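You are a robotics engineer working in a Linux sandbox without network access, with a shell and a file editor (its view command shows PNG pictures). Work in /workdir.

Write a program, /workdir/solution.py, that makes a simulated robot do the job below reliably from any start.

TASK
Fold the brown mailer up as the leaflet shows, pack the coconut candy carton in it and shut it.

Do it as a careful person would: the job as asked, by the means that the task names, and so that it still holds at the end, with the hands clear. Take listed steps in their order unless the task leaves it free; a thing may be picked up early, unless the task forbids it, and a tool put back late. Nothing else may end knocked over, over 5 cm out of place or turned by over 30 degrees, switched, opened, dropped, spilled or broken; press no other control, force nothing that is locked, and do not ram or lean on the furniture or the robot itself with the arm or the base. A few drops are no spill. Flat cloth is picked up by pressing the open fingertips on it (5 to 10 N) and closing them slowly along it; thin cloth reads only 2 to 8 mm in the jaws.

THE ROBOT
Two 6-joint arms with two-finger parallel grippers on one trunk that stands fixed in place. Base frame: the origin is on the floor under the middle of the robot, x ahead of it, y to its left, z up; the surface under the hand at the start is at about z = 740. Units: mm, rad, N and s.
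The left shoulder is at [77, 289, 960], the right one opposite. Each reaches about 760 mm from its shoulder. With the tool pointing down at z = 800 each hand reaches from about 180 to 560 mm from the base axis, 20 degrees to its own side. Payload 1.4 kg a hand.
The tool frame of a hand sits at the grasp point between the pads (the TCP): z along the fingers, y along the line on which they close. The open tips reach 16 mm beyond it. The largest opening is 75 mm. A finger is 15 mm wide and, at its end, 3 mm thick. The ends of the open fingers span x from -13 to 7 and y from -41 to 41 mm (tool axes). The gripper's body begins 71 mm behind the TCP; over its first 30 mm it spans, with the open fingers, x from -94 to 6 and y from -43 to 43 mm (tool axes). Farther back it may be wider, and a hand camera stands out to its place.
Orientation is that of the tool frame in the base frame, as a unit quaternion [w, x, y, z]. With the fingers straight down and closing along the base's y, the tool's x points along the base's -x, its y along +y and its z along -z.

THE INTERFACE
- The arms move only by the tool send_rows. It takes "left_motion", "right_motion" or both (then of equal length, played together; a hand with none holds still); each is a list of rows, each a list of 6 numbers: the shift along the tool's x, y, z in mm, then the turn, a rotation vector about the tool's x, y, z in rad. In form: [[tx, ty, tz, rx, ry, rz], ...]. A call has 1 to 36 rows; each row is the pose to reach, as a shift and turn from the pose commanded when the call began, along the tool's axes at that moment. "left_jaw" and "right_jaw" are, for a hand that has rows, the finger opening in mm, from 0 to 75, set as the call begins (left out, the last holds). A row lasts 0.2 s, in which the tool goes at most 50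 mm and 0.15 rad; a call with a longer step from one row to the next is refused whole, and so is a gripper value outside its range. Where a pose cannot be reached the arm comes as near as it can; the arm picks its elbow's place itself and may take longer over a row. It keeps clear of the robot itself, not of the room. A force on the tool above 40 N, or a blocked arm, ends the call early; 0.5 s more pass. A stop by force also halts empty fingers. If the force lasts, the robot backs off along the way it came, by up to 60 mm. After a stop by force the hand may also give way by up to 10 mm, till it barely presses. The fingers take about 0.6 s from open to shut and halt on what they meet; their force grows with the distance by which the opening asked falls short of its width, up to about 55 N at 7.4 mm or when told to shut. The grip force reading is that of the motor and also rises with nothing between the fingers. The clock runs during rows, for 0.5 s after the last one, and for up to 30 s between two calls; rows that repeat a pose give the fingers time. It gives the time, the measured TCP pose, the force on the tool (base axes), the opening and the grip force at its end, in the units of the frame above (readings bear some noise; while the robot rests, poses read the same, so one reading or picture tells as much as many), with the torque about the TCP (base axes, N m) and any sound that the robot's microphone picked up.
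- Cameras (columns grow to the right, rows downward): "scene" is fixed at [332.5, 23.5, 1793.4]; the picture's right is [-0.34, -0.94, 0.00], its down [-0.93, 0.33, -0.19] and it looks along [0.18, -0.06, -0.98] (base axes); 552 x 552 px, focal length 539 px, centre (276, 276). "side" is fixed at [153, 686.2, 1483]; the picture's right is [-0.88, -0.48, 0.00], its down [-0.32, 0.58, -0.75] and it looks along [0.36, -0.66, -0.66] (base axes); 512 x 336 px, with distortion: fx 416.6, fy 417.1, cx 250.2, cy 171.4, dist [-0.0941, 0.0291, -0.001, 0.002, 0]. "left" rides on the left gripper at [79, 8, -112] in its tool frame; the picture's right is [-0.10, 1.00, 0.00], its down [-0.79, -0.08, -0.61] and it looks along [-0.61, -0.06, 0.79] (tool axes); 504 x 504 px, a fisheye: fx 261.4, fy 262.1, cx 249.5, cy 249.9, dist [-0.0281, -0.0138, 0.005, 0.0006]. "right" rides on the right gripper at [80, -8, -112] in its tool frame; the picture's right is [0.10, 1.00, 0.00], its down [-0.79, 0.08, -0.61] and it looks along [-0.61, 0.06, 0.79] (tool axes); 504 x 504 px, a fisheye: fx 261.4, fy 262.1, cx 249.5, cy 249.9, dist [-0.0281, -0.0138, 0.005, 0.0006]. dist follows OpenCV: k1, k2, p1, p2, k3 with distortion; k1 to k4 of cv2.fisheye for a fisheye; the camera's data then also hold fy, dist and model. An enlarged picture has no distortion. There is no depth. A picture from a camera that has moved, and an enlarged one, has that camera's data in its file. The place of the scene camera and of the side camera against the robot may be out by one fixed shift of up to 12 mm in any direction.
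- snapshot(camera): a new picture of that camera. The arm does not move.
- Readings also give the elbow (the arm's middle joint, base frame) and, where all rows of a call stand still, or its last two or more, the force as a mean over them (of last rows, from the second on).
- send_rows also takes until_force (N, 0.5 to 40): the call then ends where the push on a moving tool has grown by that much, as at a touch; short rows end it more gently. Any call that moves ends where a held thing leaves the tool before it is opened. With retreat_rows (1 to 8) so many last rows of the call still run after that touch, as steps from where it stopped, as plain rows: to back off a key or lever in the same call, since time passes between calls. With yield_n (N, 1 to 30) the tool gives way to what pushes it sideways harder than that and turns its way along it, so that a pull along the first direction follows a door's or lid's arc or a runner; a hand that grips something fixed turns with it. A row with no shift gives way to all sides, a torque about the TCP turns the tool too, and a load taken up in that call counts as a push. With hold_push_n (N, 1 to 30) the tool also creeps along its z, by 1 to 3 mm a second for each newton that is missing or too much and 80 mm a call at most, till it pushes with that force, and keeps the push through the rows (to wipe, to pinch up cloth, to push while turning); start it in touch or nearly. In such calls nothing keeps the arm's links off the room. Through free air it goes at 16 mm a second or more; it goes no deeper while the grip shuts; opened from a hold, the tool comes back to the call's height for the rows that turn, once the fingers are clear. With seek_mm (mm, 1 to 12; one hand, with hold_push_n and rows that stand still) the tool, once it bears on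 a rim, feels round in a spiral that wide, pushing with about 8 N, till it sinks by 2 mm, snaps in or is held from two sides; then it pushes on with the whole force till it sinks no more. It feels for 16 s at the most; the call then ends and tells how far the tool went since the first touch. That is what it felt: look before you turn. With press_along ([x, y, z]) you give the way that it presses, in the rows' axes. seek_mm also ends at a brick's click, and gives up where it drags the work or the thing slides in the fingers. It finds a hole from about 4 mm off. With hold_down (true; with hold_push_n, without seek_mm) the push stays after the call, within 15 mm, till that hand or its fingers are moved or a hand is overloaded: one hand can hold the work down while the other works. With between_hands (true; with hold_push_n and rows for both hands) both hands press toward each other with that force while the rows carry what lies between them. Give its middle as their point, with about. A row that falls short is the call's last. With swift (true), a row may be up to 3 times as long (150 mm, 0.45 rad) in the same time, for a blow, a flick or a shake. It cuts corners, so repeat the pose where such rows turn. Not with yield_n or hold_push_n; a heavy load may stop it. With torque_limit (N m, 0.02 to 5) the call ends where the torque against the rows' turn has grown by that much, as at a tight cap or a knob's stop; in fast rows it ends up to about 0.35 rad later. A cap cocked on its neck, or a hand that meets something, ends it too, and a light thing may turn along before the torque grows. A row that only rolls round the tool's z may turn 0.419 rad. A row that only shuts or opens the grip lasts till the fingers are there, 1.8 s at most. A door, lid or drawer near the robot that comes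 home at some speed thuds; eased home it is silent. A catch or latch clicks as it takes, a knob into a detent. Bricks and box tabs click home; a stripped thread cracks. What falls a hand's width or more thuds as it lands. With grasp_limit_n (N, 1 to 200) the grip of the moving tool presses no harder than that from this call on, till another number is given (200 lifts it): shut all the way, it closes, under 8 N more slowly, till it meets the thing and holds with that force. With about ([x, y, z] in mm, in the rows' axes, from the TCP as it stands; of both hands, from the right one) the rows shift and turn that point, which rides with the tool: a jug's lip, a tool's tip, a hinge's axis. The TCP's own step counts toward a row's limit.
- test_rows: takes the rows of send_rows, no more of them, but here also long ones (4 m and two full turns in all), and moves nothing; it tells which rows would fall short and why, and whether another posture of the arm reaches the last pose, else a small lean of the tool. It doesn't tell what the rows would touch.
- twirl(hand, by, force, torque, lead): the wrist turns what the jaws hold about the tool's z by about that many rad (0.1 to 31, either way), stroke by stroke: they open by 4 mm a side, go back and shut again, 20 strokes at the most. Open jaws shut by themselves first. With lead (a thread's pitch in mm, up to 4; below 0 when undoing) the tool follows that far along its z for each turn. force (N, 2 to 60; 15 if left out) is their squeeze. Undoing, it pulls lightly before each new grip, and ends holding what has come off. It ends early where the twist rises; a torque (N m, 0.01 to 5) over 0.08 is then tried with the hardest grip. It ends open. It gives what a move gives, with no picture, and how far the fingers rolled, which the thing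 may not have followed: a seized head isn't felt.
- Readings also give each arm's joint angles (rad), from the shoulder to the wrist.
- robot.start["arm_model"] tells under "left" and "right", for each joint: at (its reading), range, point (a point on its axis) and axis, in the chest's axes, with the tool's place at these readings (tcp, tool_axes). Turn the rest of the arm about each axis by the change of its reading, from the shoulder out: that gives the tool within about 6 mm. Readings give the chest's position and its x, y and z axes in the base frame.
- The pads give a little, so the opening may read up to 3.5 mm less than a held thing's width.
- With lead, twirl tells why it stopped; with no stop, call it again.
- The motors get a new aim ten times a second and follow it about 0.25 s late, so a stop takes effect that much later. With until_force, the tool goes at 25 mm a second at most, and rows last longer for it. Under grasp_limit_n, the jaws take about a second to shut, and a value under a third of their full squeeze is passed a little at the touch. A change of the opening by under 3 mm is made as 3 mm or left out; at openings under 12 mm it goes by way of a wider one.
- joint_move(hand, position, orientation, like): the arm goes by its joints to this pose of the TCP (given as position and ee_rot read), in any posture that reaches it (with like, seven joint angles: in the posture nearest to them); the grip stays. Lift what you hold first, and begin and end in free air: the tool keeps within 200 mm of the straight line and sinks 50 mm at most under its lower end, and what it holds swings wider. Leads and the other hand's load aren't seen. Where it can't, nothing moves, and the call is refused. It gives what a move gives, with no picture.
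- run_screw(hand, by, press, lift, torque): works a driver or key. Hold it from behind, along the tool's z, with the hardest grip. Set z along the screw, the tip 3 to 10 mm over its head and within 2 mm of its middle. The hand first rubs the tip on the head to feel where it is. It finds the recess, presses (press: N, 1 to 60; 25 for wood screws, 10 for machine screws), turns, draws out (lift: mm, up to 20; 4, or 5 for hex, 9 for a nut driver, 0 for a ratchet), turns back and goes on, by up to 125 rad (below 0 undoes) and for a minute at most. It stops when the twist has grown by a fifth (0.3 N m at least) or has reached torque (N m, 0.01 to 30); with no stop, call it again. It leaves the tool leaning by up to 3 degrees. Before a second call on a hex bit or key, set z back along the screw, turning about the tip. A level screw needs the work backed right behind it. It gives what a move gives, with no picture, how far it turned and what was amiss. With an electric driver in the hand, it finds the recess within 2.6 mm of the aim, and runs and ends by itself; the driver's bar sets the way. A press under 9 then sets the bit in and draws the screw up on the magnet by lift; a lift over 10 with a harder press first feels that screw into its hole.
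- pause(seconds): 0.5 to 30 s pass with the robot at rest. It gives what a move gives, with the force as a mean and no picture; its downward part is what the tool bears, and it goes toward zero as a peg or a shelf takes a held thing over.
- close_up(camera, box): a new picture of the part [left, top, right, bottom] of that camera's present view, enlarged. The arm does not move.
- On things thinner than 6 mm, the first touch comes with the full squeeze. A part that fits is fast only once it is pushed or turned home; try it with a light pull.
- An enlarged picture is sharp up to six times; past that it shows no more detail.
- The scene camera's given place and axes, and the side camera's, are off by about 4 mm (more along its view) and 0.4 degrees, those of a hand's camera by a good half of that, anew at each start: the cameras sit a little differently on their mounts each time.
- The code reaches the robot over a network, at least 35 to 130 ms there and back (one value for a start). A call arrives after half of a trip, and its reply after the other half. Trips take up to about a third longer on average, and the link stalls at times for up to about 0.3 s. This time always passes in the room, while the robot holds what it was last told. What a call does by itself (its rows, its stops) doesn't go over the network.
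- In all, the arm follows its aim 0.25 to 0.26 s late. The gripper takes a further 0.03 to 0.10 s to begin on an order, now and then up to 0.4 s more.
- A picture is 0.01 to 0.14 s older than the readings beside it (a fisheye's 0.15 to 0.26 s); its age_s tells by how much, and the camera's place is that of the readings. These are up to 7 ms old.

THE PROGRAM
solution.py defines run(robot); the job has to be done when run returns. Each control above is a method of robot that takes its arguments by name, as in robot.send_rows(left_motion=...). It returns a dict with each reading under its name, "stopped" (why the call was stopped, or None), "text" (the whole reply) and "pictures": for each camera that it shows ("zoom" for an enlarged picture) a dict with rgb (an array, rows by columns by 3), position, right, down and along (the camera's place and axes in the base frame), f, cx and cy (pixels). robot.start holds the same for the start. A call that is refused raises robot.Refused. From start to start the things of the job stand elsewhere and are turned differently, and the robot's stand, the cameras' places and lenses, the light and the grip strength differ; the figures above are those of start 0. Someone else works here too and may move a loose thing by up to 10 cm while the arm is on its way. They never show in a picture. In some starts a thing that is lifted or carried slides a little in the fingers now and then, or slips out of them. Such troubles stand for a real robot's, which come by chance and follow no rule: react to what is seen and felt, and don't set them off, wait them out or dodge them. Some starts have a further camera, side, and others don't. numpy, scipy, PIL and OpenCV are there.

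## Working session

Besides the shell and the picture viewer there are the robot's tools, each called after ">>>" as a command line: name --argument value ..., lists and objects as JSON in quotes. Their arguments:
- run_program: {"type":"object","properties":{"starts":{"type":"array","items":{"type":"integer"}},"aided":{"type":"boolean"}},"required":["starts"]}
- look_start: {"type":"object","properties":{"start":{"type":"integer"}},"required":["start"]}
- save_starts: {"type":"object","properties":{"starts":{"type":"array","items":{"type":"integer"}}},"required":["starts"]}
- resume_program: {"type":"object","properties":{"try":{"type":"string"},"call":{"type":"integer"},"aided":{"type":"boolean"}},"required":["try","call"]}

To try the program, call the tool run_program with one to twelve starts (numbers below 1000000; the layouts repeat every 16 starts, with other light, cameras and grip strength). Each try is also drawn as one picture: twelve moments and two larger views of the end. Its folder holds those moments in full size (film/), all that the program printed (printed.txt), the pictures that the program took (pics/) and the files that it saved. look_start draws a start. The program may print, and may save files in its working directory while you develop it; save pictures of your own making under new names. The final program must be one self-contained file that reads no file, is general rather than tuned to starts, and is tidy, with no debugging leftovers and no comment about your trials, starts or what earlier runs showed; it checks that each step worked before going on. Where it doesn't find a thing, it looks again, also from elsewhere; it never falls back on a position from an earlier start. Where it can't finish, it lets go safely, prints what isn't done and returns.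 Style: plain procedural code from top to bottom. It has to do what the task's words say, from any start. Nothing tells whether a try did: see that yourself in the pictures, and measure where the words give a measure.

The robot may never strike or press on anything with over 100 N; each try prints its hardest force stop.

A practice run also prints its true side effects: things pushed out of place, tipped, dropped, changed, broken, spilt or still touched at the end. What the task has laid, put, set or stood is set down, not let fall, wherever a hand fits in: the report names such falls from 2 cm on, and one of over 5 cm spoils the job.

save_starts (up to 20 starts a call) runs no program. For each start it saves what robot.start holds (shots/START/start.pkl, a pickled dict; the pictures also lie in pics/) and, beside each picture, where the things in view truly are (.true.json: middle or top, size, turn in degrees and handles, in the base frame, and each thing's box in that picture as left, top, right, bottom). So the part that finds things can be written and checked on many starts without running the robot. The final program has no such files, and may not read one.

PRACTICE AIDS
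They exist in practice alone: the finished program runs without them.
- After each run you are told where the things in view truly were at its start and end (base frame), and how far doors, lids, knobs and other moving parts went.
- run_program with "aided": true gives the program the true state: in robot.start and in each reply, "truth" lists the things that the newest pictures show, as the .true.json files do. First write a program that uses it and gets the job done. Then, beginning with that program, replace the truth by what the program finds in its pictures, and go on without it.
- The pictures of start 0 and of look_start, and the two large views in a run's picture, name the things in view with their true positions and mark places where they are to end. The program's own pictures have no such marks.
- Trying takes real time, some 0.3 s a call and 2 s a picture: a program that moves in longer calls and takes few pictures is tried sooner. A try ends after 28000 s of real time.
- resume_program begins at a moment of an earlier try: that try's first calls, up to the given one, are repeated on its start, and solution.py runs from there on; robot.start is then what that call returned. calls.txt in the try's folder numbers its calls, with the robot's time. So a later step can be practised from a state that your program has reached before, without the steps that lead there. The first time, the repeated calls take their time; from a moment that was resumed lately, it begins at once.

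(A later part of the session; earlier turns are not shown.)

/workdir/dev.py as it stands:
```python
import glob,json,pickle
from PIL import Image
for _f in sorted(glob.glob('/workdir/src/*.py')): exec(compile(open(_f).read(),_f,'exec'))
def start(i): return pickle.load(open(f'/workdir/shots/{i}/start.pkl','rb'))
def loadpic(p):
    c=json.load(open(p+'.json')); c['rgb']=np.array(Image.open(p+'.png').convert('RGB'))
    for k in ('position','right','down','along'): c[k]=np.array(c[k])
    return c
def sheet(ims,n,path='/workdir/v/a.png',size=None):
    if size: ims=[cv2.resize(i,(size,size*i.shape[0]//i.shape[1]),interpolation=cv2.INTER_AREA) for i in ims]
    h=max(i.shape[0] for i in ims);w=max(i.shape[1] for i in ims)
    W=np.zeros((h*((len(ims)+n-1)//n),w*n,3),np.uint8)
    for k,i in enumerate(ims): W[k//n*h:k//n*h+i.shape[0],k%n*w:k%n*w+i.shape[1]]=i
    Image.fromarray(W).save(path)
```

>>> resume_program --try "028_start11" --call 52 --aided true

```text
start 11: the program ran to its end; ended at 156 s after 58 calls; force stops 0; side effects: candy box is still touched; picture: runs/030_start11/film.png
truly, at the start (base frame, mm): brown mailer middle [443.0, 19.0, 741.0], turned -85.0 degrees; coconut candy carton middle [644.0, -161.0, 756.0], turned 1.0 degrees; brown mailer inside top [447.0, 19.0, 743.0], turned -85.0 degrees; brown mailer right front ear middle [367.0, -105.0, 741.0], turned to -0.0 degrees (shut 90.0, open 0.0); brown mailer left front ear middle [346.0, 126.0, 741.0], turned to -0.0 degrees (shut 90.0, open 0.0); brown mailer right wall top middle [456.0, -136.0, 741.0], turned to 0.0 degrees (shut 90.0, open 0.0); brown mailer right inner wall middle [459.0, -167.0, 741.0], turned to 0.0 degrees (shut 90.0, open 0.0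); brown mailer left outer wall middle [432.0, 141.0, 741.0], turned to -0.0 degrees (shut 90.0, open 0.0); brown mailer right outer wall middle [454.0, -103.0, 741.0], turned to -0.0 degrees (shut 90.0, open 0.0); brown mailer left wall top middle [429.0, 173.0, 741.0], turned to 0.0 degrees (shut 90.0, open 0.0); brown mailer left inner wall middle [426.0, 204.0, 741.0], turned to 0.0 degrees (shut 90.0, open 0.0); brown mailer front wall middle [355.0, 11.0, 741.0], turned to -0.0 degrees (shut 90.0, open 0.0); brown mailer left back ear middle [519.0, 142.0, 741.0], turned to 0.0 degrees (shut 90.0, open 0.0); brown mailer right back ear middle [539.0, -89.0, 741.0], turned to 0.0 degrees (shut 90.0, open 0.0); brown mailer back wall middle [530.0, 26.0, 741.0], turned to -0.0 degrees (shut 90.0, open 0.0); brown mailer left lid wing middle [608.0, 137.0, 741.0], turned to 0.0 degrees (shut 90.0, open 0.0)
truly, at the end (base frame, mm): brown mailer middle [440.0, 3.0, 741.0], turned 0.0 degrees; coconut candy carton middle [644.0, -161.0, 756.0], turned 1.0 degrees; brown mailer front wall middle [440.0, -59.0, 770.0], turned to 83.9 degrees (shut 90.0, open 0.0); brown mailer back wall middle [440.0, 65.0, 770.0], turned to 83.4 degrees (shut 90.0, open 0.0); brown mailer left outer wall middle [317.0, 3.0, 741.0], turned to -0.1 degrees (shut 90.0, open 0.0); brown mailer left back ear middle [324.0, 69.0, 769.0], turned to -7.1 degrees (shut 90.0, open 0.0); brown mailer left front ear middle [324.0, -61.0, 769.0], turned to -6.4 degrees (shut 90.0, open 0.0); brown mailer left wall top middle [285.0, 4.0, 741.0], turned to -0.0 degrees (shut 90.0, open 0.0); brown mailer lid middle [440.0, 75.0, 856.0], turned to -0.0 degrees (shut 90.0, open 0.0); brown mailer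 left lid wing middle [337.0, 76.0, 857.0], turned to 0.0 degrees (shut 90.0, open 0.0); brown mailer left inner wall middle [253.0, 4.0, 741.0], turned to -0.0 degrees (shut 90.0, open 0.0); brown mailer right front ear middle [555.0, -62.0, 769.0], turned to -6.4 degrees (shut 90.0, open 0.0); brown mailer right back ear middle [556.0, 68.0, 769.0], turned to -7.1 degrees (shut 90.0, open 0.0); brown mailer right outer wall middle [562.0, 2.0, 742.0], turned to 0.0 degrees (shut 90.0, open 0.0); brown mailer right lid wing middle [544.0, 75.0, 857.0], turned to 0.0 degrees (shut 90.0, open 0.0); brown mailer tuck flap middle [440.0, 84.0, 938.0], turned to 1.5 degrees (shut 90.0, open 0.0)
truly, parts that move: brown mailer right front ear turns from 90 (shut) to 0 (open) degrees: -0 at the start, -19.3 to -0 on the way, -6.4 at the end; brown mailer left front ear turns from 90 (shut) to 0 (open) degrees: -0 at the start, -19.3 to -0 on the way, -6.4 at the end; brown mailer right wall top turns from 90 (shut) to 0 (open) degrees: 0 at the start, 0 to 0 on the way, -0 at the end; brown mailer right inner wall turns from 90 (shut) to 0 (open) degrees: 0 at the start, 0 to 0 on the way, 0 at the end; brown mailer left outer wall turns from 90 (shut) to 0 (open) degrees: -0 at the start, -0.1 to -0 on the way, -0.1 at the end; brown mailer right outer wall turns from 90 (shut) to 0 (open) degrees: -0 at the start, -0 to 0.3 on the way, 0 at the end; brown mailer left wall top turns from 90 (shut) to 0 (open) degrees: 0 at the start, 0 to 0 on the way, -0 at the end; brown mailer left inner wall turns from 90 (shut) to 0 (open) degrees: 0 at the start, 0 to 0 on the way, -0 at the end
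seesaw r -25,-105,1.8 F2,1,6 front=15 439,2,757 0 tilt 15
down r -22,-86,44.6 F0,0,-2 front=20 440,3,748 0 tilt 7
hold r -25,-28,-1.7 F1,-1,17 back=6 lid=5 440,3,741 0
== under call 69 t 94
pushed 119.4 1.0 l -30,-36,178.7 F-7,4,0 back=110 lid=10 tuck=4 
pushed 121.9 0.6 l -28,-43,173.4 F-5,4,0 back=113 
held 121.9 l -27,-43,173.5 F-6,4,0 back=114 lid=9 
after l -22,141,180.9 F-5,-2,-1 back=65 lid=2 tuck=2 
pushed 142.3 8.3 l -29,16,36.8 F-6,6,8 Lbe=-6 Rbe=-6 back=139 lid=1 
pushed 144.2 9.0 l -29,15,35.1 F-6,7,9 Lbe=-12 Rbe=-12 back=141 lid=0 
pushed 144.6 10.0 l -29,14,34.6 F-4,6,8 Lbe=-14 Rbe=-14 lid=-1 
pushed 144.4 10.8 l -29,14,34.7 F-4,6,9  
pushed 145.0 11.8 l -29,14,33.5 F-5,6,9 Lbe=-16 Rbe=-16 back=142 lid=-3 
pushed 144.7 12.5 l -29,14,33.5 F-2,6,10 Lbe=-17 Rbe=-17 
held 145.5 l -29,13,32.5 F-2,6,11 Lbe=-20 Rbe=-20 back=143 lid=-4 
after l -24,83,41.0 F0,0,2 Lbe=-7 Rbe=-7 back=83 lid=0 
== back call 90 t 126
hold l -40,17,-0.2 F2,-1,14  
behind r -22,-106,4.6 F4,-0,-3  
pushed 142.0 8.5 r -27,-25,28.7 F-4,-7,10 Rfe=-5 Lfe=-5 front=138 
pushed 145.6 9.2 r -27,-23,26.4 F-5,-8,11 Rfe=-12 Lfe=-12 front=141 
pushed 146.3 9.8 r -27,-22,26.0 F-4,-7,8 Rfe=-15 Lfe=-15 front=142 
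pushed 146.7 10.3 r -28,-22,25.3 F-3,-8,11 Rfe=-16 Lfe=-16 
held 147.6 r -27,-22,24.8 F-2,-8,10 Rfe=-19 Lfe=-19 front=143 
after r -22,-80,46.6 F-1,1,-4 Rfe=-6 Lfe=-6 front=84 
== front call 110 t 156
```

```bash
cd /workdir; ls; wc -l src/*.py exp.py dry.py dev.py geo.py
```

```text
arm11.pkl
cal1.pkl
cal3.py
cal4.py
cal5.py
dev.py
dry.py
exp.py
exp_walls.py
fr.py
geo.py
kin.py
kin_part.py
lib0.py
old
pics
pv.py
runs
shots
solution.py
src
start0
t1.py
tips.py
top.py
top2.py
v
vis0.py
  161 src/10_base.py
  140 src/20_move.py
   63 src/25_blank.py
   97 src/30_see.py
   40 src/40_calib.py
   50 src/55_place.py
   99 src/60_fold.py
   52 src/90_dev.py
   26 exp.py
   47 dry.py
   14 dev.py
   64 geo.py
  853 total
```

```bash
cd /workdir; cat src/10_base.py src/20_move.py src/25_blank.py
```

```text
import cv2
import numpy as np
from scipy import ndimage
from scipy.optimize import least_squares
from scipy.spatial.transform import Rotation

HANDS = ("left", "right")
SIDE = {"left": 1, "right": -1}
OTHER = {"left": "right", "right": "left"}
JOINTS = [0, 1, 3, 4, 5, 6]
TIP = 16.0
UP = np.array([0, 0, 1.0])
S = {}


class Failed(Exception):
    """A step that cannot be finished."""


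# ---------------------------------------------------------------- geometry

def frame(p=(0, 0, 0), R=None):
    T = np.eye(4)
    T[:3, 3] = p
    if R is not None:
        T[:3, :3] = R
    return T


def turn(v):
    v = np.asarray(v, float)
    a = np.sqrt(v @ v)
    if a < 1e-12:
        return np.eye(3)
    x, y, z = v / a
    K = np.array([[0, -z, y], [z, 0, -x], [-y, x, 0]])
    return np.eye(3) + np.sin(a) * K + (1 - np.cos(a)) * K @ K


def unturn(R):
    v = 0.5 * np.array([R[2, 1] - R[1, 2], R[0, 2] - R[2, 0], R[1, 0] - R[0, 1]])
    s, c = np.sqrt(v @ v), 0.5 * (R[0, 0] + R[1, 1] + R[2, 2] - 1)
    if c < -0.9:
        return Rotation.from_matrix(R).as_rotvec()
    return v if s < 1e-9 else v * np.arctan2(s, c) / s


def about(axis, degrees):
    return turn(np.radians(degrees) * np.eye(3)["xyz".index(axis)])


def carry(T, points):
    return np.asarray(points, float) @ T[:3, :3].T + T[:3, 3]


def inverse(T):
    return frame(-T[:3, :3].T @ T[:3, 3], T[:3, :3].T)


def blend(A, B, s):
    return frame(A[:3, 3] + (B[:3, 3] - A[:3, 3]) * s, A[:3, :3] @ turn(unturn(A[:3, :3].T @ B[:3, :3]) * s))


def apart(A, B):
    return np.linalg.norm(B[:3, 3] - A[:3, 3]), np.linalg.norm(unturn(A[:3, :3].T @ B[:3, :3]))


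def flat_pose(x, y, yaw, z):
    return frame((x, y, z), about("z", yaw))


def yaw_of(T):
    return np.degrees(np.arctan2(T[1, 0], T[0, 0]))


def wrap(degrees):
    return (degrees + 180) % 360 - 180


def heading(degrees):
    return np.array([np.cos(np.radians(degrees)), np.sin(np.radians(degrees)), 0])


def attitude(toward, lean, camera):
    """The tool's axes when its wrist leans that many degrees toward one heading, with its camera toward another."""
    z = -np.sin(np.radians(lean)) * heading(toward) - np.cos(np.radians(lean)) * UP
    x = turn(np.radians(lean) * heading(toward + 90)) @ heading(camera)
    return np.array([x, np.cross(z, x), z]).T


# ---------------------------------------------------------------- arm model

def make_arm(start, hand):
    m = start["arm_model"][hand]
    chest = np.array(start["chest position"])
    axes = np.array(m["axis"])[JOINTS]
    return {"at": np.array(m["at"])[JOINTS], "range": np.array(m["range"])[JOINTS],
            "point": np.array(m["point"])[JOINTS] + chest, "axis": axes / np.linalg.norm(axes, axis=1)[:, None],
            "tool": frame(np.array(m["tcp"]) + chest, Rotation.from_matrix(np.array(m["tool_axes"]).T).as_matrix()),
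            "offset": np.zeros(6), "sag": np.zeros(3), "foot": np.eye(4), "tip": frame((0, 0, TIP)),
            "camera": inverse(read_pose(start, hand) @ frame((0, 0, TIP))) @ camera_pose(start["pictures"][hand])}


def chain(arm, q):
    """The tool's pose, and the joints' points and axes, at these joint angles."""
    R, p, points, axes = np.eye(3), np.zeros(3), [], []
    for point, axis, angle in zip(arm["point"], arm["axis"], q - arm["at"]):
        points.append(R @ point + p)
        axes.append(R @ axis)
        R = R @ turn(axis * angle)
        p = points[-1] - R @ point
    return frame(p, R) @ arm["tool"], np.array(points), np.array(axes)


def jacobian(point, points, axes):
    return np.vstack([np.cross(axes, point - points).T, axes.T])


def weight_torques(arm, q):
    """What the arm's own weight asks of each joint, in N m."""
    T, points, axes = chain(arm, q)
    masses = [(1, 1.4, (points[1] + points[2]) / 2), (2, 1.0, (points[2] + points[3]) / 2),
              (3, 0.45, (points[3] + points[4]) / 2), (4, 1.0, carry(T, (-44, 0, -120)))]
    out = np.zeros(6)
    for last, kg, at in masses:
        d = (at - points[1:last + 1]) * kg * 0.00981
        out[1:last + 1] += d[:, 0] * axes[1:last + 1, 1] - d[:, 1] * axes[1:last + 1, 0]
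    return out


def bend(arm, q):
    """How far the links stand from what the motors read."""
    return arm["offset"] + weight_torques(arm, q) * arm["sag"][[0, 0, 1, 2, 2, 2]]


def tip_pose(arm, q):
    """Where the fingertips truly are at these motor readings."""
    return arm["foot"] @ chain(arm, q + bend(arm, q))[0] @ arm["tip"]


def solve_arm(arm, T, q):
    """Motor angles that bring the fingertips to T; the place counts for more than the attitude."""
    q = np.array(q, float)
    low, high = arm["range"][:, 0] + 0.06, arm["range"][:, 1] - 0.06
    low[2] = 0.3
    T = inverse(arm["foot"]) @ T
    for _ in range(40):
        F, points, axes = chain(arm, q + bend(arm, q))
        F = F @ arm["tip"]
        at = F[:3, 3]
        miss = np.r_[T[:3, 3] - at, 25 * unturn(T[:3, :3] @ F[:3, :3].T)]
        J = jacobian(at, points, axes) * np.array([1, 1, 1, 25, 25, 25])[:, None]
        pull = J.T @ miss
        J[:, ((q <= low) & (pull < 0)) | ((q >= high) & (pull > 0))] = 0
        step = np.linalg.solve(J.T @ J + np.eye(6), J.T @ miss)
        new = np.clip(q + step * min(1, 0.3 / (np.abs(step).max() + 1e-9)), low, high)
        done = np.abs(new - q).max() < 2e-4
        q = new
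        if done:
            break
    return q, np.linalg.norm(miss[:3]), np.degrees(np.linalg.norm(miss[3:]) / 25)


# ---------------------------------------------------------------- moving
# The joints are springs with friction, so each command runs ahead of its aim by what friction and load will take.

STIFFNESS = np.array([80, 80, 80, 10, 10, 10.0])
STICK = np.radians([0.33, 0.28, 0.33, 0.66, 0.7, 0.72])
STICK_UNDER_LOAD = np.radians([0.12, 0.122, 0.125, 0.5, 0.9, 0.7])
DROOP = np.radians([0, 0.15, 0.1, 0, 0, 0])
NO_PUSH = np.zeros(3)


def angles(hand):
    return np.array(S["reply"][hand + "_joint angles"])[JOINTS]


def tip(hand):
    return tip_pose(S["arm"][hand], angles(hand))


def aim(hand):
    return tip_pose(S["arm"][hand], S["aim"][hand])


def read_pose(reply, hand):
    w, x, y, z = reply[hand + "_ee_rot"]
    return frame(reply[hand + "_position"], Rotation.from_quat([x, y, z, w]).as_matrix())


def rest(seconds=0.5):
    S["reply"] = S["robot"].pause(seconds=seconds)


def take_stock(hand, q):
    """Start anew from a command of these motor angles."""
    S["sent"][hand], S["aim"][hand] = chain(S["arm"][hand], q)[0], np.array(q)
    S["lead"][hand], S["trim"][hand], S["push"][hand] = np.zeros(6), np.zeros(6), NO_PUSH


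def jump(hand, q):
    """Go by the joints to these angles, in free air; afterwards the commanded pose is known exactly."""
    T = chain(S["arm"][hand], q)[0]
    x, y, z, w = Rotation.from_matrix(T[:3, :3]).as_quat()
    S["reply"] = S["robot"].joint_move(hand=hand, position=[float(v) for v in T[:3, 3]],
                                       orientation=[float(v) for v in (w, x, y, z)],
                                       like=[float(v) for v in np.insert(q, 2, 0)])
    take_stock(hand, q)


def send(commands, jaws=None, **options):
    """Play lists of commanded motor angles, one list for each hand that moves."""
    count = max(len(c) for c in commands.values())
    poses = {h: [chain(S["arm"][h], c[min(i, len(c) - 1)])[0] for i in range(count)] for h, c in commands.items()}
    rows = {h: [] for h in poses}
    for i in range(count):
        before = {h: poses[h][i - 1] if i else S["sent"][h] for h in poses}
        parts = max(int(max(d / 48, a / 0.145)) + 1 for d, a in (apart(before[h], poses[h][i]) for h in poses))
        for h in poses:
            rows[h] += [blend(before[h], poses[h][i], (k + 1) / parts) for k in range(parts)]
    for first in range(0, len(next(iter(rows.values()))), 36):
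        call = dict(options)
        for h in rows:
            steps = [inverse(S["sent"][h]) @ T for T in rows[h][first:first + 36]]
            call[h + "_motion"] = [[float(v) for v in np.r_[T[:3, 3], unturn(T[:3, :3])]] for T in steps]
            S["sent"][h] = rows[h][first:first + 36][-1]
            if jaws and h in jaws:
                call[h + "_jaw"] = float(jaws[h])
        S["reply"] = S["robot"].send_rows(**call)
        if S["reply"]["stopped"] or "out of reach" in S["reply"]["text"]:
            for h in rows:
                take_stock(h, angles(h))
            raise Failed("a move ended early: " + (S["reply"]["stopped"] or S["reply"]["text"].split("out of reach")[1][:150]))


def with_lead(hand, path, pushes):
    """Commands that run ahead of a path of motor angles by the joints' friction and by the wanted pushes (N)."""
    arm, before, out = S["arm"][hand], S["aim"][hand], []
    lead, trim = S["lead"][hand], S["trim"][hand]
    for q, push in zip(path, pushes):
        lead = np.clip(lead + (q - before) / np.radians(0.1), -1, 1)
        trim = trim * np.exp(-np.abs(q - before) / np.radians(8))
        T, points, axes = chain(arm, q)
        load = jacobian(carry(T, (0, 0, TIP)), points, axes)[:3].T @ push / 1000
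        friction = STICK + STICK_UNDER_LOAD * np.abs(load - weight_torques(arm, q))
        command = q - DROOP + trim + lead * friction + load / STIFFNESS
        out.append(np.clip(command, arm["range"][:, 0] + 0.01, arm["range"][:, 1] - 0.01))
        before = q
    S["aim"][hand], S["lead"][hand], S["trim"][hand], S["push"][hand] = before, lead, trim, pushes[-1]
    return out


def course(hand, stations, mm=40, degrees=8):
    """Motor angles and pushes along straight lines through fingertip poses; a station is a pose, or a pose and a push."""
    arm, q, path, pushes = S["arm"][hand], S["aim"][hand], [], []
    A, before = aim(hand), S["push"][hand]
    for station in stations:
        B, push = station if isinstance(station, tuple) else (station, NO_PUSH)
        d, a = apart(A, B)
        n = max(1, int(np.ceil(max(d / mm, np.degrees(a) / degrees, np.linalg.norm(push - before) / 6) - 0.01)))
        for k in range(1, n + 1):
            q, miss, twist = solve_arm(arm, blend(A, B, k / n), q)
            if miss > 4 or twist > 12:
                raise Failed(f"the {hand} hand cannot reach {blend(A, B, k / n)[:3, 3].round()}")
            path.append(q)
            pushes.append(before + (push - before) * k / n)
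        if miss > 1 or twist > 3:
            note("  short", hand, round(miss, 1), round(twist, 1), np.degrees(q).round())
        A, before = B, push
    return path, pushes


def glide(hand, *stations, mm=40, degrees=8, jaw=None, **options):
    send({hand: with_lead(hand, *course(hand, stations, mm, degrees))}, None if jaw is None else {hand: jaw}, **options)


def glide_both(stations, jaws=None):
    courses = {h: course(h, s) for h, s in stations.items()}
    send({h: with_lead(h, *c) for h, c in courses.items()}, jaws)


def work(hand, *stations, mm=40):
    """Move one hand while the other, which holds the work down, answers its level pushes."""
    path, pushes = course(hand, stations, mm)
    holder = OTHER[hand]
    answers = [S["push"][holder] * UP - 0.6 * push * (1, 1, 0) for push in pushes]
    send({hand: with_lead(hand, path, pushes), holder: with_lead(holder, [S["aim"][holder]] * len(path), answers)})


def settle(hand, mm=1.2):
    """In free air, bring the fingertips onto their aim with the three big joints."""
    arm, goal = S["arm"][hand], aim(hand)[:3, 3]
    for _ in range(3):
        miss = goal - tip(hand)[:3, 3]
        if np.linalg.norm(miss) < mm:
            return
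        T, points, axes = chain(arm, angles(hand))
        step = np.linalg.solve(jacobian(carry(T, (0, 0, TIP)), points, axes)[:3, :3], miss)
        S["trim"][hand][:3] += 0.85 * step
        S["lead"][hand][:3] = np.where(np.abs(step) > np.radians(0.1), 0.85 * np.sign(step), S["lead"][hand][:3])
        send({hand: with_lead(hand, [S["aim"][hand]], [S["push"][hand]])})


# ---------------------------------------------------------------- the mailer's shape
# The mailer's frame: origin on the table under the middle of its floor, x to its right, y toward the lid, z up.
# A panel is its parent, a point on its crease, the way it points from there, and its outline in the flat blank.

BOARD = 3.0
HALF_OUTLINE = [
    (0, -105.3), (5.3, -106.8), (9.2, -110.7), (10.6, -116), (89.5, -116), (91, -114), (119, -112.3), (143.7, -98.5),
    (143.7, -66), (139.5, -61.8), (139.5, -60), (150.7, -60), (151, -56), (212.2, -52.8), (212.2, -43), (215.3, -40),
    (215.3, -21), (212.2, -18.5), (212.2, 18.5), (215.3, 21), (215.3, 40), (212.2, 43), (212.2, 52.8), (151, 56),
    (150.7, 60), (139.5, 60), (139.5, 61.8), (143.7, 66), (143.7, 98.5), (119, 112.3), (91, 114), (89, 117), (89, 120),
    (96.5, 124), (104.5, 130.5), (114, 142), (126, 161), (130, 167.5), (130, 205.7), (82.5, 223.3), (82, 230), (77, 231),
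    (77, 259), (75.5, 267), (70.5, 275), (63.5, 279.5), (55.5, 281.3), (0, 281.3)]


def whole(half):
    return np.array(half + [(-x, y) for x, y in half[::-1] if x], float)


def make_panels():
    ear = [(89.9, 61.8), (139.5, 61.8), (143.7, 66), (143.7, 98.5), (119, 112.3), (89.9, 114)]
    panels = {"floor": (None, (0, 0), (0, 1), whole([(93.2, -59), (93.2, 59)])),
              "front": ("floor", (0, -59), (0, -1), whole(HALF_OUTLINE[:4] + [(89.9, -116), (89.9, -59)])),
              "back": ("floor", (0, 59), (0, 1), whole([(89.9, 59), (89.9, 117)])),
              "lid": ("back", (0, 117), (0, 1), whole([(82, 117), (82, 231.5)])),
              "tuck": ("lid", (0, 231.5), (0, 1), whole([(77, 231.5)] + HALF_OUTLINE[-6:-1]))}
    for hand in HANDS:
        for name, parent, x, outline in (
                ("front ear", "front", 89.9, [(x, -y) for x, y in ear[::-1]]), ("back ear", "back", 89.9, ear),
                ("outer", "floor", 93.2, [(93.2, -59.5), (151.4, -60), (151.4, 60), (93.2, 59.5)]),
                ("top", hand + " outer", 151.4, [(151.4, -56), (158.2, -55.6), (158.2, 55.6), (151.4, 56)]),
                ("inner", hand + " top", 158.2, [(158.2, -55.6)] + HALF_OUTLINE[13:23] + [(158.2, 55.6)]),
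                ("wing", "lid", 82, [(82, 119)] + HALF_OUTLINE[32:39] + [(82, 223.3)])):
            s = -SIDE[hand]
            panels[hand + " " + name] = (parent, (s * x, 0), (s, 0), (np.array(outline) * (s, 1))[::s])
    return panels


OUTLINE = whole(HALF_OUTLINE)
PANELS = make_panels()


def panel_poses(box, folds):
    """For each panel, what takes it from the flat blank to its place, given the creases' angles in degrees."""
    poses = {}
    for name, (parent, (x, y), (u, v), _) in PANELS.items():
        R, hinge = turn(np.radians(folds.get(name, 0)) * np.array([v, -u, 0])), np.array([x, y, BOARD / 2])
        poses[name] = poses[parent] @ frame(hinge - R @ hinge, R) if parent else box
    return poses


def along_edges(polygon, step):
    """Points along a polygon's longer edges, with the edges' directions."""
    points, ways = [], []
    for a, b in zip(polygon, np.roll(polygon, -1, 0)):
        length = np.linalg.norm(b - a)
        if length >= 7:
            way = (b - a) / length
            for s in np.linspace(2, length - 2, max(1, int((length - 3) / step)) + 2)[1:-1]:
                points.append(a + way * s)
                ways.append(way)
    return np.array(points), np.array(ways)
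```

```bash
cd /workdir; cat src/55_place.py src/60_fold.py src/90_dev.py exp.py
```

```text
# ---------------------------------------------------------------- laying the blank where both hands can work on it

BLANK_MIDDLE = np.array([0, 70, BOARD])
SPOTS = np.array([(s * x, y, BOARD) for s in (-1, 1) for x, y in (
    (0, 255), (45, 255), (105, 187), (117, 85), (185, 28), (185, -28), (117, -85), (50, -88))], float)


def toward_shoulder(hand, p):
    d = S["arm"][hand]["point"][0] - p
    return np.degrees(np.arctan2(d[1], d[0]))


def easy_pose(hand, p, lean=25):
    """A pose with the fingertips at p and the wrist leaning toward the arm's own shoulder."""
    toward = toward_shoulder(hand, p)
    return frame(p, attitude(toward, lean, toward + SIDE[hand] * 60))


def reaches(hand, T):
    toward = toward_shoulder(hand, T[:3, 3])
    q, miss, twist = solve_arm(S["arm"][hand], T, np.radians([wrap(toward + 180), 40, 95, 35, 90, 0]))
    return miss < 1 and twist < 2 and q[2] > np.radians(35)


def slide_blank(goal):
    """One stroke of pressed fingertips that takes the flat blank toward the goal."""
    start, end = carry(S["box"], BLANK_MIDDLE), carry(goal, BLANK_MIDDLE)
    far = np.linalg.norm(end - start) > 90
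    twist = 0 if far else np.clip(wrap(yaw_of(goal) - yaw_of(S["box"])), -45, 45)

    def way(spot):
        arm = carry(S["box"], spot) - start
        return np.array([start + (end - start) * s + about("z", twist * s) @ arm for s in np.linspace(0, 1.1, 12)])

    ways = {}
    if far:
        hand = "left" if start[1] > 0 else "right"
        ways[hand] = way((0, 40, BOARD))
    for hand in () if far else HANDS:
        for w in sorted((way(spot) for spot in SPOTS), key=lambda w: -SIDE[hand] * w[:, 1].mean()):
            if w[:, 0].min() > max(S["edge"] + 12, 270) and all(reaches(hand, easy_pose(hand, p)) for p in w[[0, -1]]):
                ways[hand] = w
                break
    poses = {h: [easy_pose(h, p) for p in w] for h, w in ways.items()}
    drags = {h: 3 * np.gradient(w, axis=0) / (np.linalg.norm(np.gradient(w, axis=0), axis=1)[:, None] + 0.1) for h, w in ways.items()}
    glide_both({h: [raised(p[0], 22), raised(p[0], 6)] for h, p in poses.items()}, {h: 0 for h in poses})
    glide_both({h: [raised(p[0], 3), p[0], (p[0], -5 * UP)] + [(T, d - 5 * UP) for T, d in zip(p, drags[h])]
                + [(p[-1], drags[h][-1] - 5 * UP)] * 2 + [p[-1], raised(p[-1], 22)] for h, p in poses.items()})


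# ---------------------------------------------------------------- handling the mailer

FLEX = 0.42


def on_box(p, R):
    return S["box"] @ frame(p, R)


def box_push(force):
    return S["box"][:3, :3] @ np.asarray(force, float)


def tip_on_box(hand):
    return (inverse(S["box"]) @ tip(hand))[:3, 3]


def felt(hand):
    """Where the fingertips are in the mailer's frame while they push: the links bend more than the motors read."""
    return carry(inverse(S["box"]), tip(hand)[:3, 3] - FLEX * S["push"][hand])


def raised(T, mm):
    return frame(T[:3, 3] + mm * UP, T[:3, :3])


def press_on(hand, T, newtons):
    """Come down on the board from a little above it, and keep it pressed to the table."""
    glide(hand, raised(T, 7), mm=25)
    settle(hand, 2)
    glide(hand, T, (T, -newtons * UP), mm=4)


def let_up(hand, mm=15):
    T = aim(hand)
    glide(hand, T, raised(T, mm), mm=20)


def swung(name, degrees):
    return panel_poses(np.eye(4), {name: degrees})[name]


def about_crease(name, p):
    """The distance of a point in the mailer's frame from a crease of the floor, and its angle over the table."""
    _, (x, y), (u, v), _ = PANELS[name]
    out, up = (p[0] - x) * u + (p[1] - y) * v, p[2] - BOARD / 2
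    return np.hypot(out, up), np.degrees(np.arctan2(up, out))


def pry_up(hand, name, spot, out, camera, need, preload, top):
    """Lift a flap that lies on the table with a finger's pad that bears on its edge."""
    R, down, spot = attitude(out, 15, camera), -4 * UP, np.array([*spot, BOARD / 2])
    corner = -9.7 * heading(out) + 1.9 * UP
    length = about_crease(name, spot)[0]

    def edge(degrees, off=0):
        return on_box(carry(swung(name, degrees), spot + off * heading(out)) + corner, R)

    def lifted(degrees, share=1):
        force = need * min(1, degrees / 12) * UP - preload * heading(out)
        return edge(degrees), share * box_push(swung(name, degrees)[:3, :3] @ force)

    glide(hand, raised(edge(0, 11), 15), raised(edge(0, 7), 5), jaw=20)
    settle(hand, 1.5)
    work(hand, edge(0, 7), (edge(0, 7), down), *[(edge(0), down - box_push(n * heading(out))) for n in (3, preload + 1)], mm=4)
    work(hand, *[lifted(a) for a in np.arange(0, top + 1, np.degrees(3 / length))])
    rest(2)
    note("pried %.0f %.0f" % about_crease(name, felt(hand) - corner), hand)
    work(hand, lifted(0.8 * top, 0.7), lifted(0.6 * top, 0.4), edge(0.4 * top), edge(0.4 * top, 14))


def push_over(hand, name, spot, lean, first, last, need):
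    """Push a flap round its crease with the fingertips on its outer face, and hold it there till the crease has set."""
    out = np.degrees(np.arctan2(*PANELS[name][2][::-1]))
    length, behind = about_crease(name, (*spot, -3))

    def station(degrees, force):
        T = swung(name, degrees)
        return on_box(carry(T, (*spot, -3)), attitude(out, lean(degrees), 180)), box_push(force * T[:3, 2])

    def resisting(degrees):
        return np.interp(degrees, [60, 100, 130, 148], [0.26, 0.18, 0.2, 0.45]) * need / length * 1000

    steps = np.linspace(first, last - 3, int((last - first) / 8) + 2)
    work(hand, *[station(a, resisting(a) * min(1, (a - first) / (20 + first / 3))) for a in steps])
    force, goal = resisting(last - 3), last - 3
    for _ in range(6):
        now = about_crease(name, felt(hand))[1] - behind
        note("pushed %.1f %.1f" % (now, force), hand)
        if now > last - 1.5:
            break
        force += 0.3 * np.radians(goal - now) * length
        goal = last
        work(hand, station(last, force))
    rest(4)
    note("held %.1f" % (about_crease(name, felt(hand))[1] - behind), hand)
    work(hand, *[station(last * s, min(force, resisting(130)) * max(0, s - 0.6) * 2.5) for s in (0.9, 0.8, 0.7, 0.6, 0.59 - 15 / length / np.radians(last))])


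import pickle, time
np.set_printoptions(suppress=True, precision=1, linewidth=170)
NAMES={'front wall':'front','back wall':'back','lid':'lid','tuck flap':'tuck','lid tuck':'tuck'}
for _h in HANDS: NAMES.update({_h+' front ear':_h+' front ear',_h+' back ear':_h+' back ear',_h+' outer wall':_h+' outer',_h+' wall top':_h+' top',_h+' inner wall':_h+' inner',_h+' lid wing':_h+' wing'})
TRUE={'folds':{}}
class Counting:
    def __init__(s,robot,n=0): s.r=robot; s.n=n; s.start=robot.start; s.Refused=robot.Refused; s.read(robot.start)
    def read(s,r):
        for t in r.get('truth',[]):
            if 'now' in t and t['name'].startswith('brown mailer'):
                k=t['name'][13:]; TRUE['folds'][NAMES.get(k,'tuck' if 'tuck' in k else k)]=t['now']
            elif t['name']=='brown mailer': TRUE['box']=t
            elif t['name']=='coconut candy carton': TRUE['carton']=t
    def __getattr__(s,k):
        def f(**a):
            s.n+=1; r=getattr(s.r,k)(**a); s.read(r)
            w=[l for l in r['text'].split('\n') if 'sound' in l.lower() or 'click' in l or 'thud' in l]
            if w: print('   HEARD',s.n,w)
            return r
        return f
def begin(robot,state=None):
    if state:
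        d,t,n,st=pickle.load(open(state,'rb')); S.update(d); TRUE.update(t); S['robot']=Counting(robot,n); S['robot'].start=st; S['reply']=robot.start; return
    S.update(robot=Counting(robot), reply=robot.start, arm={h: make_arm(robot.start, h) for h in HANDS}, sent={}, aim={}, lead={}, trim={}, push={h:NO_PUSH for h in HANDS})
    for h in HANDS: take_stock(h,angles(h))
def checkpoint(name):
    pickle.dump(({k:v for k,v in S.items() if k not in('robot','fit')},TRUE,S['robot'].n,S['robot'].start),open(name+'.pkl','wb')); print('== %s call %d t %.0f'%(name,S['robot'].n,S['reply']['time']))
def tool(z, x):
    z = np.array(z, float); z /= np.linalg.norm(z); x = np.array(x, float); x -= z * (x @ z); x /= np.linalg.norm(x)
    return np.array([x, np.cross(z, x), z]).T
def at(p, R, y=0):
    return S["box"] @ frame(p, R) @ frame((0, -y, 0))
def true_box():
    t = TRUE['box']; return flat_pose(t["centre"][0], t["centre"][1], t["yaw"], 740)
SEEN={}
def note(tag,*rest):
    if len(rest)!=1 or rest[0] not in HANDS: print(tag,*rest); return
    h=rest[0]; t=TRUE.get('box'); ch={k:round(v) for k,v in TRUE['folds'].items() if abs(v-SEEN.get(k,0))>0.9}; SEEN.update(ch)
    short=lambda k:k.replace('right ','R').replace('left ','L').replace('front ear','fe').replace('back ear','be')
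    b='%d,%d,%d %d'%(*t['centre'],t['yaw'])+(' tilt %d'%t['tilt'] if t['tilt'] else '') if t else ''
    if b==SEEN.get('box'): b=''
    else: SEEN['box']=b
    print(tag,h[0],'%.0f,%.0f,%.1f'%tuple(tip_on_box(h)),'F%.0f,%.0f,%.0f'%tuple(np.array(S["reply"][h+"_wrist_force"])@S["box"][:3,:3]),' '.join(f'{short(k)}={v}' for k,v in ch.items()),b)
def zoom(p=(0, 0, 30), mm=180, cam="scene"):
    c = S["robot"].start["pictures"][cam]
    P = carry(S["box"], p); u, v = project(c, camera_pose(c), P); r = mm * c["f"] / np.linalg.norm(P - c["position"])
    H, W = c["rgb"].shape[:2]
    return S["robot"].close_up(camera=cam, box=[int(max(0, u - r)), int(max(0, v - r)), int(min(W, u + r)), int(min(H, v + r))])["pictures"]["zoom"]
def lean(az,t):
    a,t=np.radians(az),np.radians(t);return np.array((-np.cos(a)*np.sin(t),-np.sin(a)*np.sin(t),-np.cos(t)))
def refresh():
    S['robot'].snapshot(camera='scene'); S['box']=true_box()
def run(robot):
    begin(robot,'/workdir/runs/028_start11/pried.pkl'); F=TRUE['folds']; H=aim('left')
    RL=attitude(90,60,180); RR=attitude(-90,15,180)
    glide('left',H,raised(H,50),on_box((-25,310,70),RL),on_box((-25,310,22),RL)); refresh()
    a=F['front']; spot=lambda a,z: on_box(carry(swung('front',a),(-25,-101,z)),RR)
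    glide('right',raised(aim('right'),25),spot(a,20),jaw=0); settle('right',2)
    glide('right',*[spot(b,4) for b in np.linspace(a,0,4)],(spot(0,4),-5*UP),mm=8); note('seesaw','right')
    glide('left',on_box((-25,258,20),RL)); settle('left',2); zoom(cam='side',mm=300)
    H=on_box((-25,-30,4),attitude(-90,46,180))
    glide('right',*[spot(b,4) for b in np.linspace(0,a,4)],spot(a,30),mm=10);  note('down','right')
    glide('right',raised(H,45)); press_on('right',H,20); refresh(); note('hold','right'); zoom(cam='side',mm=300); checkpoint('under')
    if F['back']<2 and 'DRY' not in globals(): return
    push_over('left','back',(-25,258),lambda a:np.interp(a,[60,120],[60,45]),6,122,1)
    refresh(); note('after','left'); zoom(cam='side',mm=300)
    a=F['back']; RL=attitude(90,65,180)
    glide('left',on_box(carry(swung('back',a),(-25,200,-35)),RL),on_box(carry(swung('back',a),(-25,108,-18)),RL)); settle('left',2)
    push_over('left','back',(-25,108),lambda a:np.interp(a,[80,148],[65,25]),a-8,148,1)
    refresh(); note('after','left'); zoom(cam='side',mm=300); checkpoint('back')
    H=on_box((-32,12,4),attitude(180,8,180)); RR=attitude(-90,58,180); RL=attitude(130,20,200); a=F['front']
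    glide('right',aim('right'),raised(aim('right'),45),on_box((-25,-140,60),RR),on_box((-25,-135,16),RR))
    glide('left',on_box((-120,140,185),RL),on_box((-120,-12,185),RL),raised(H,130),raised(H,25)); press_on('left',H,12); refresh(); note('hold','left')
    glide('right',on_box(carry(swung('front',a-12),(-25,-107,-3)),RR)); settle('right',2); note('behind','right')
    push_over('right','front',(-25,-107),lambda a:np.interp(a,[40,90],[58,68]),a-12,148,1)
    refresh(); note('after','right'); zoom(cam='side',mm=300);checkpoint('front')
```

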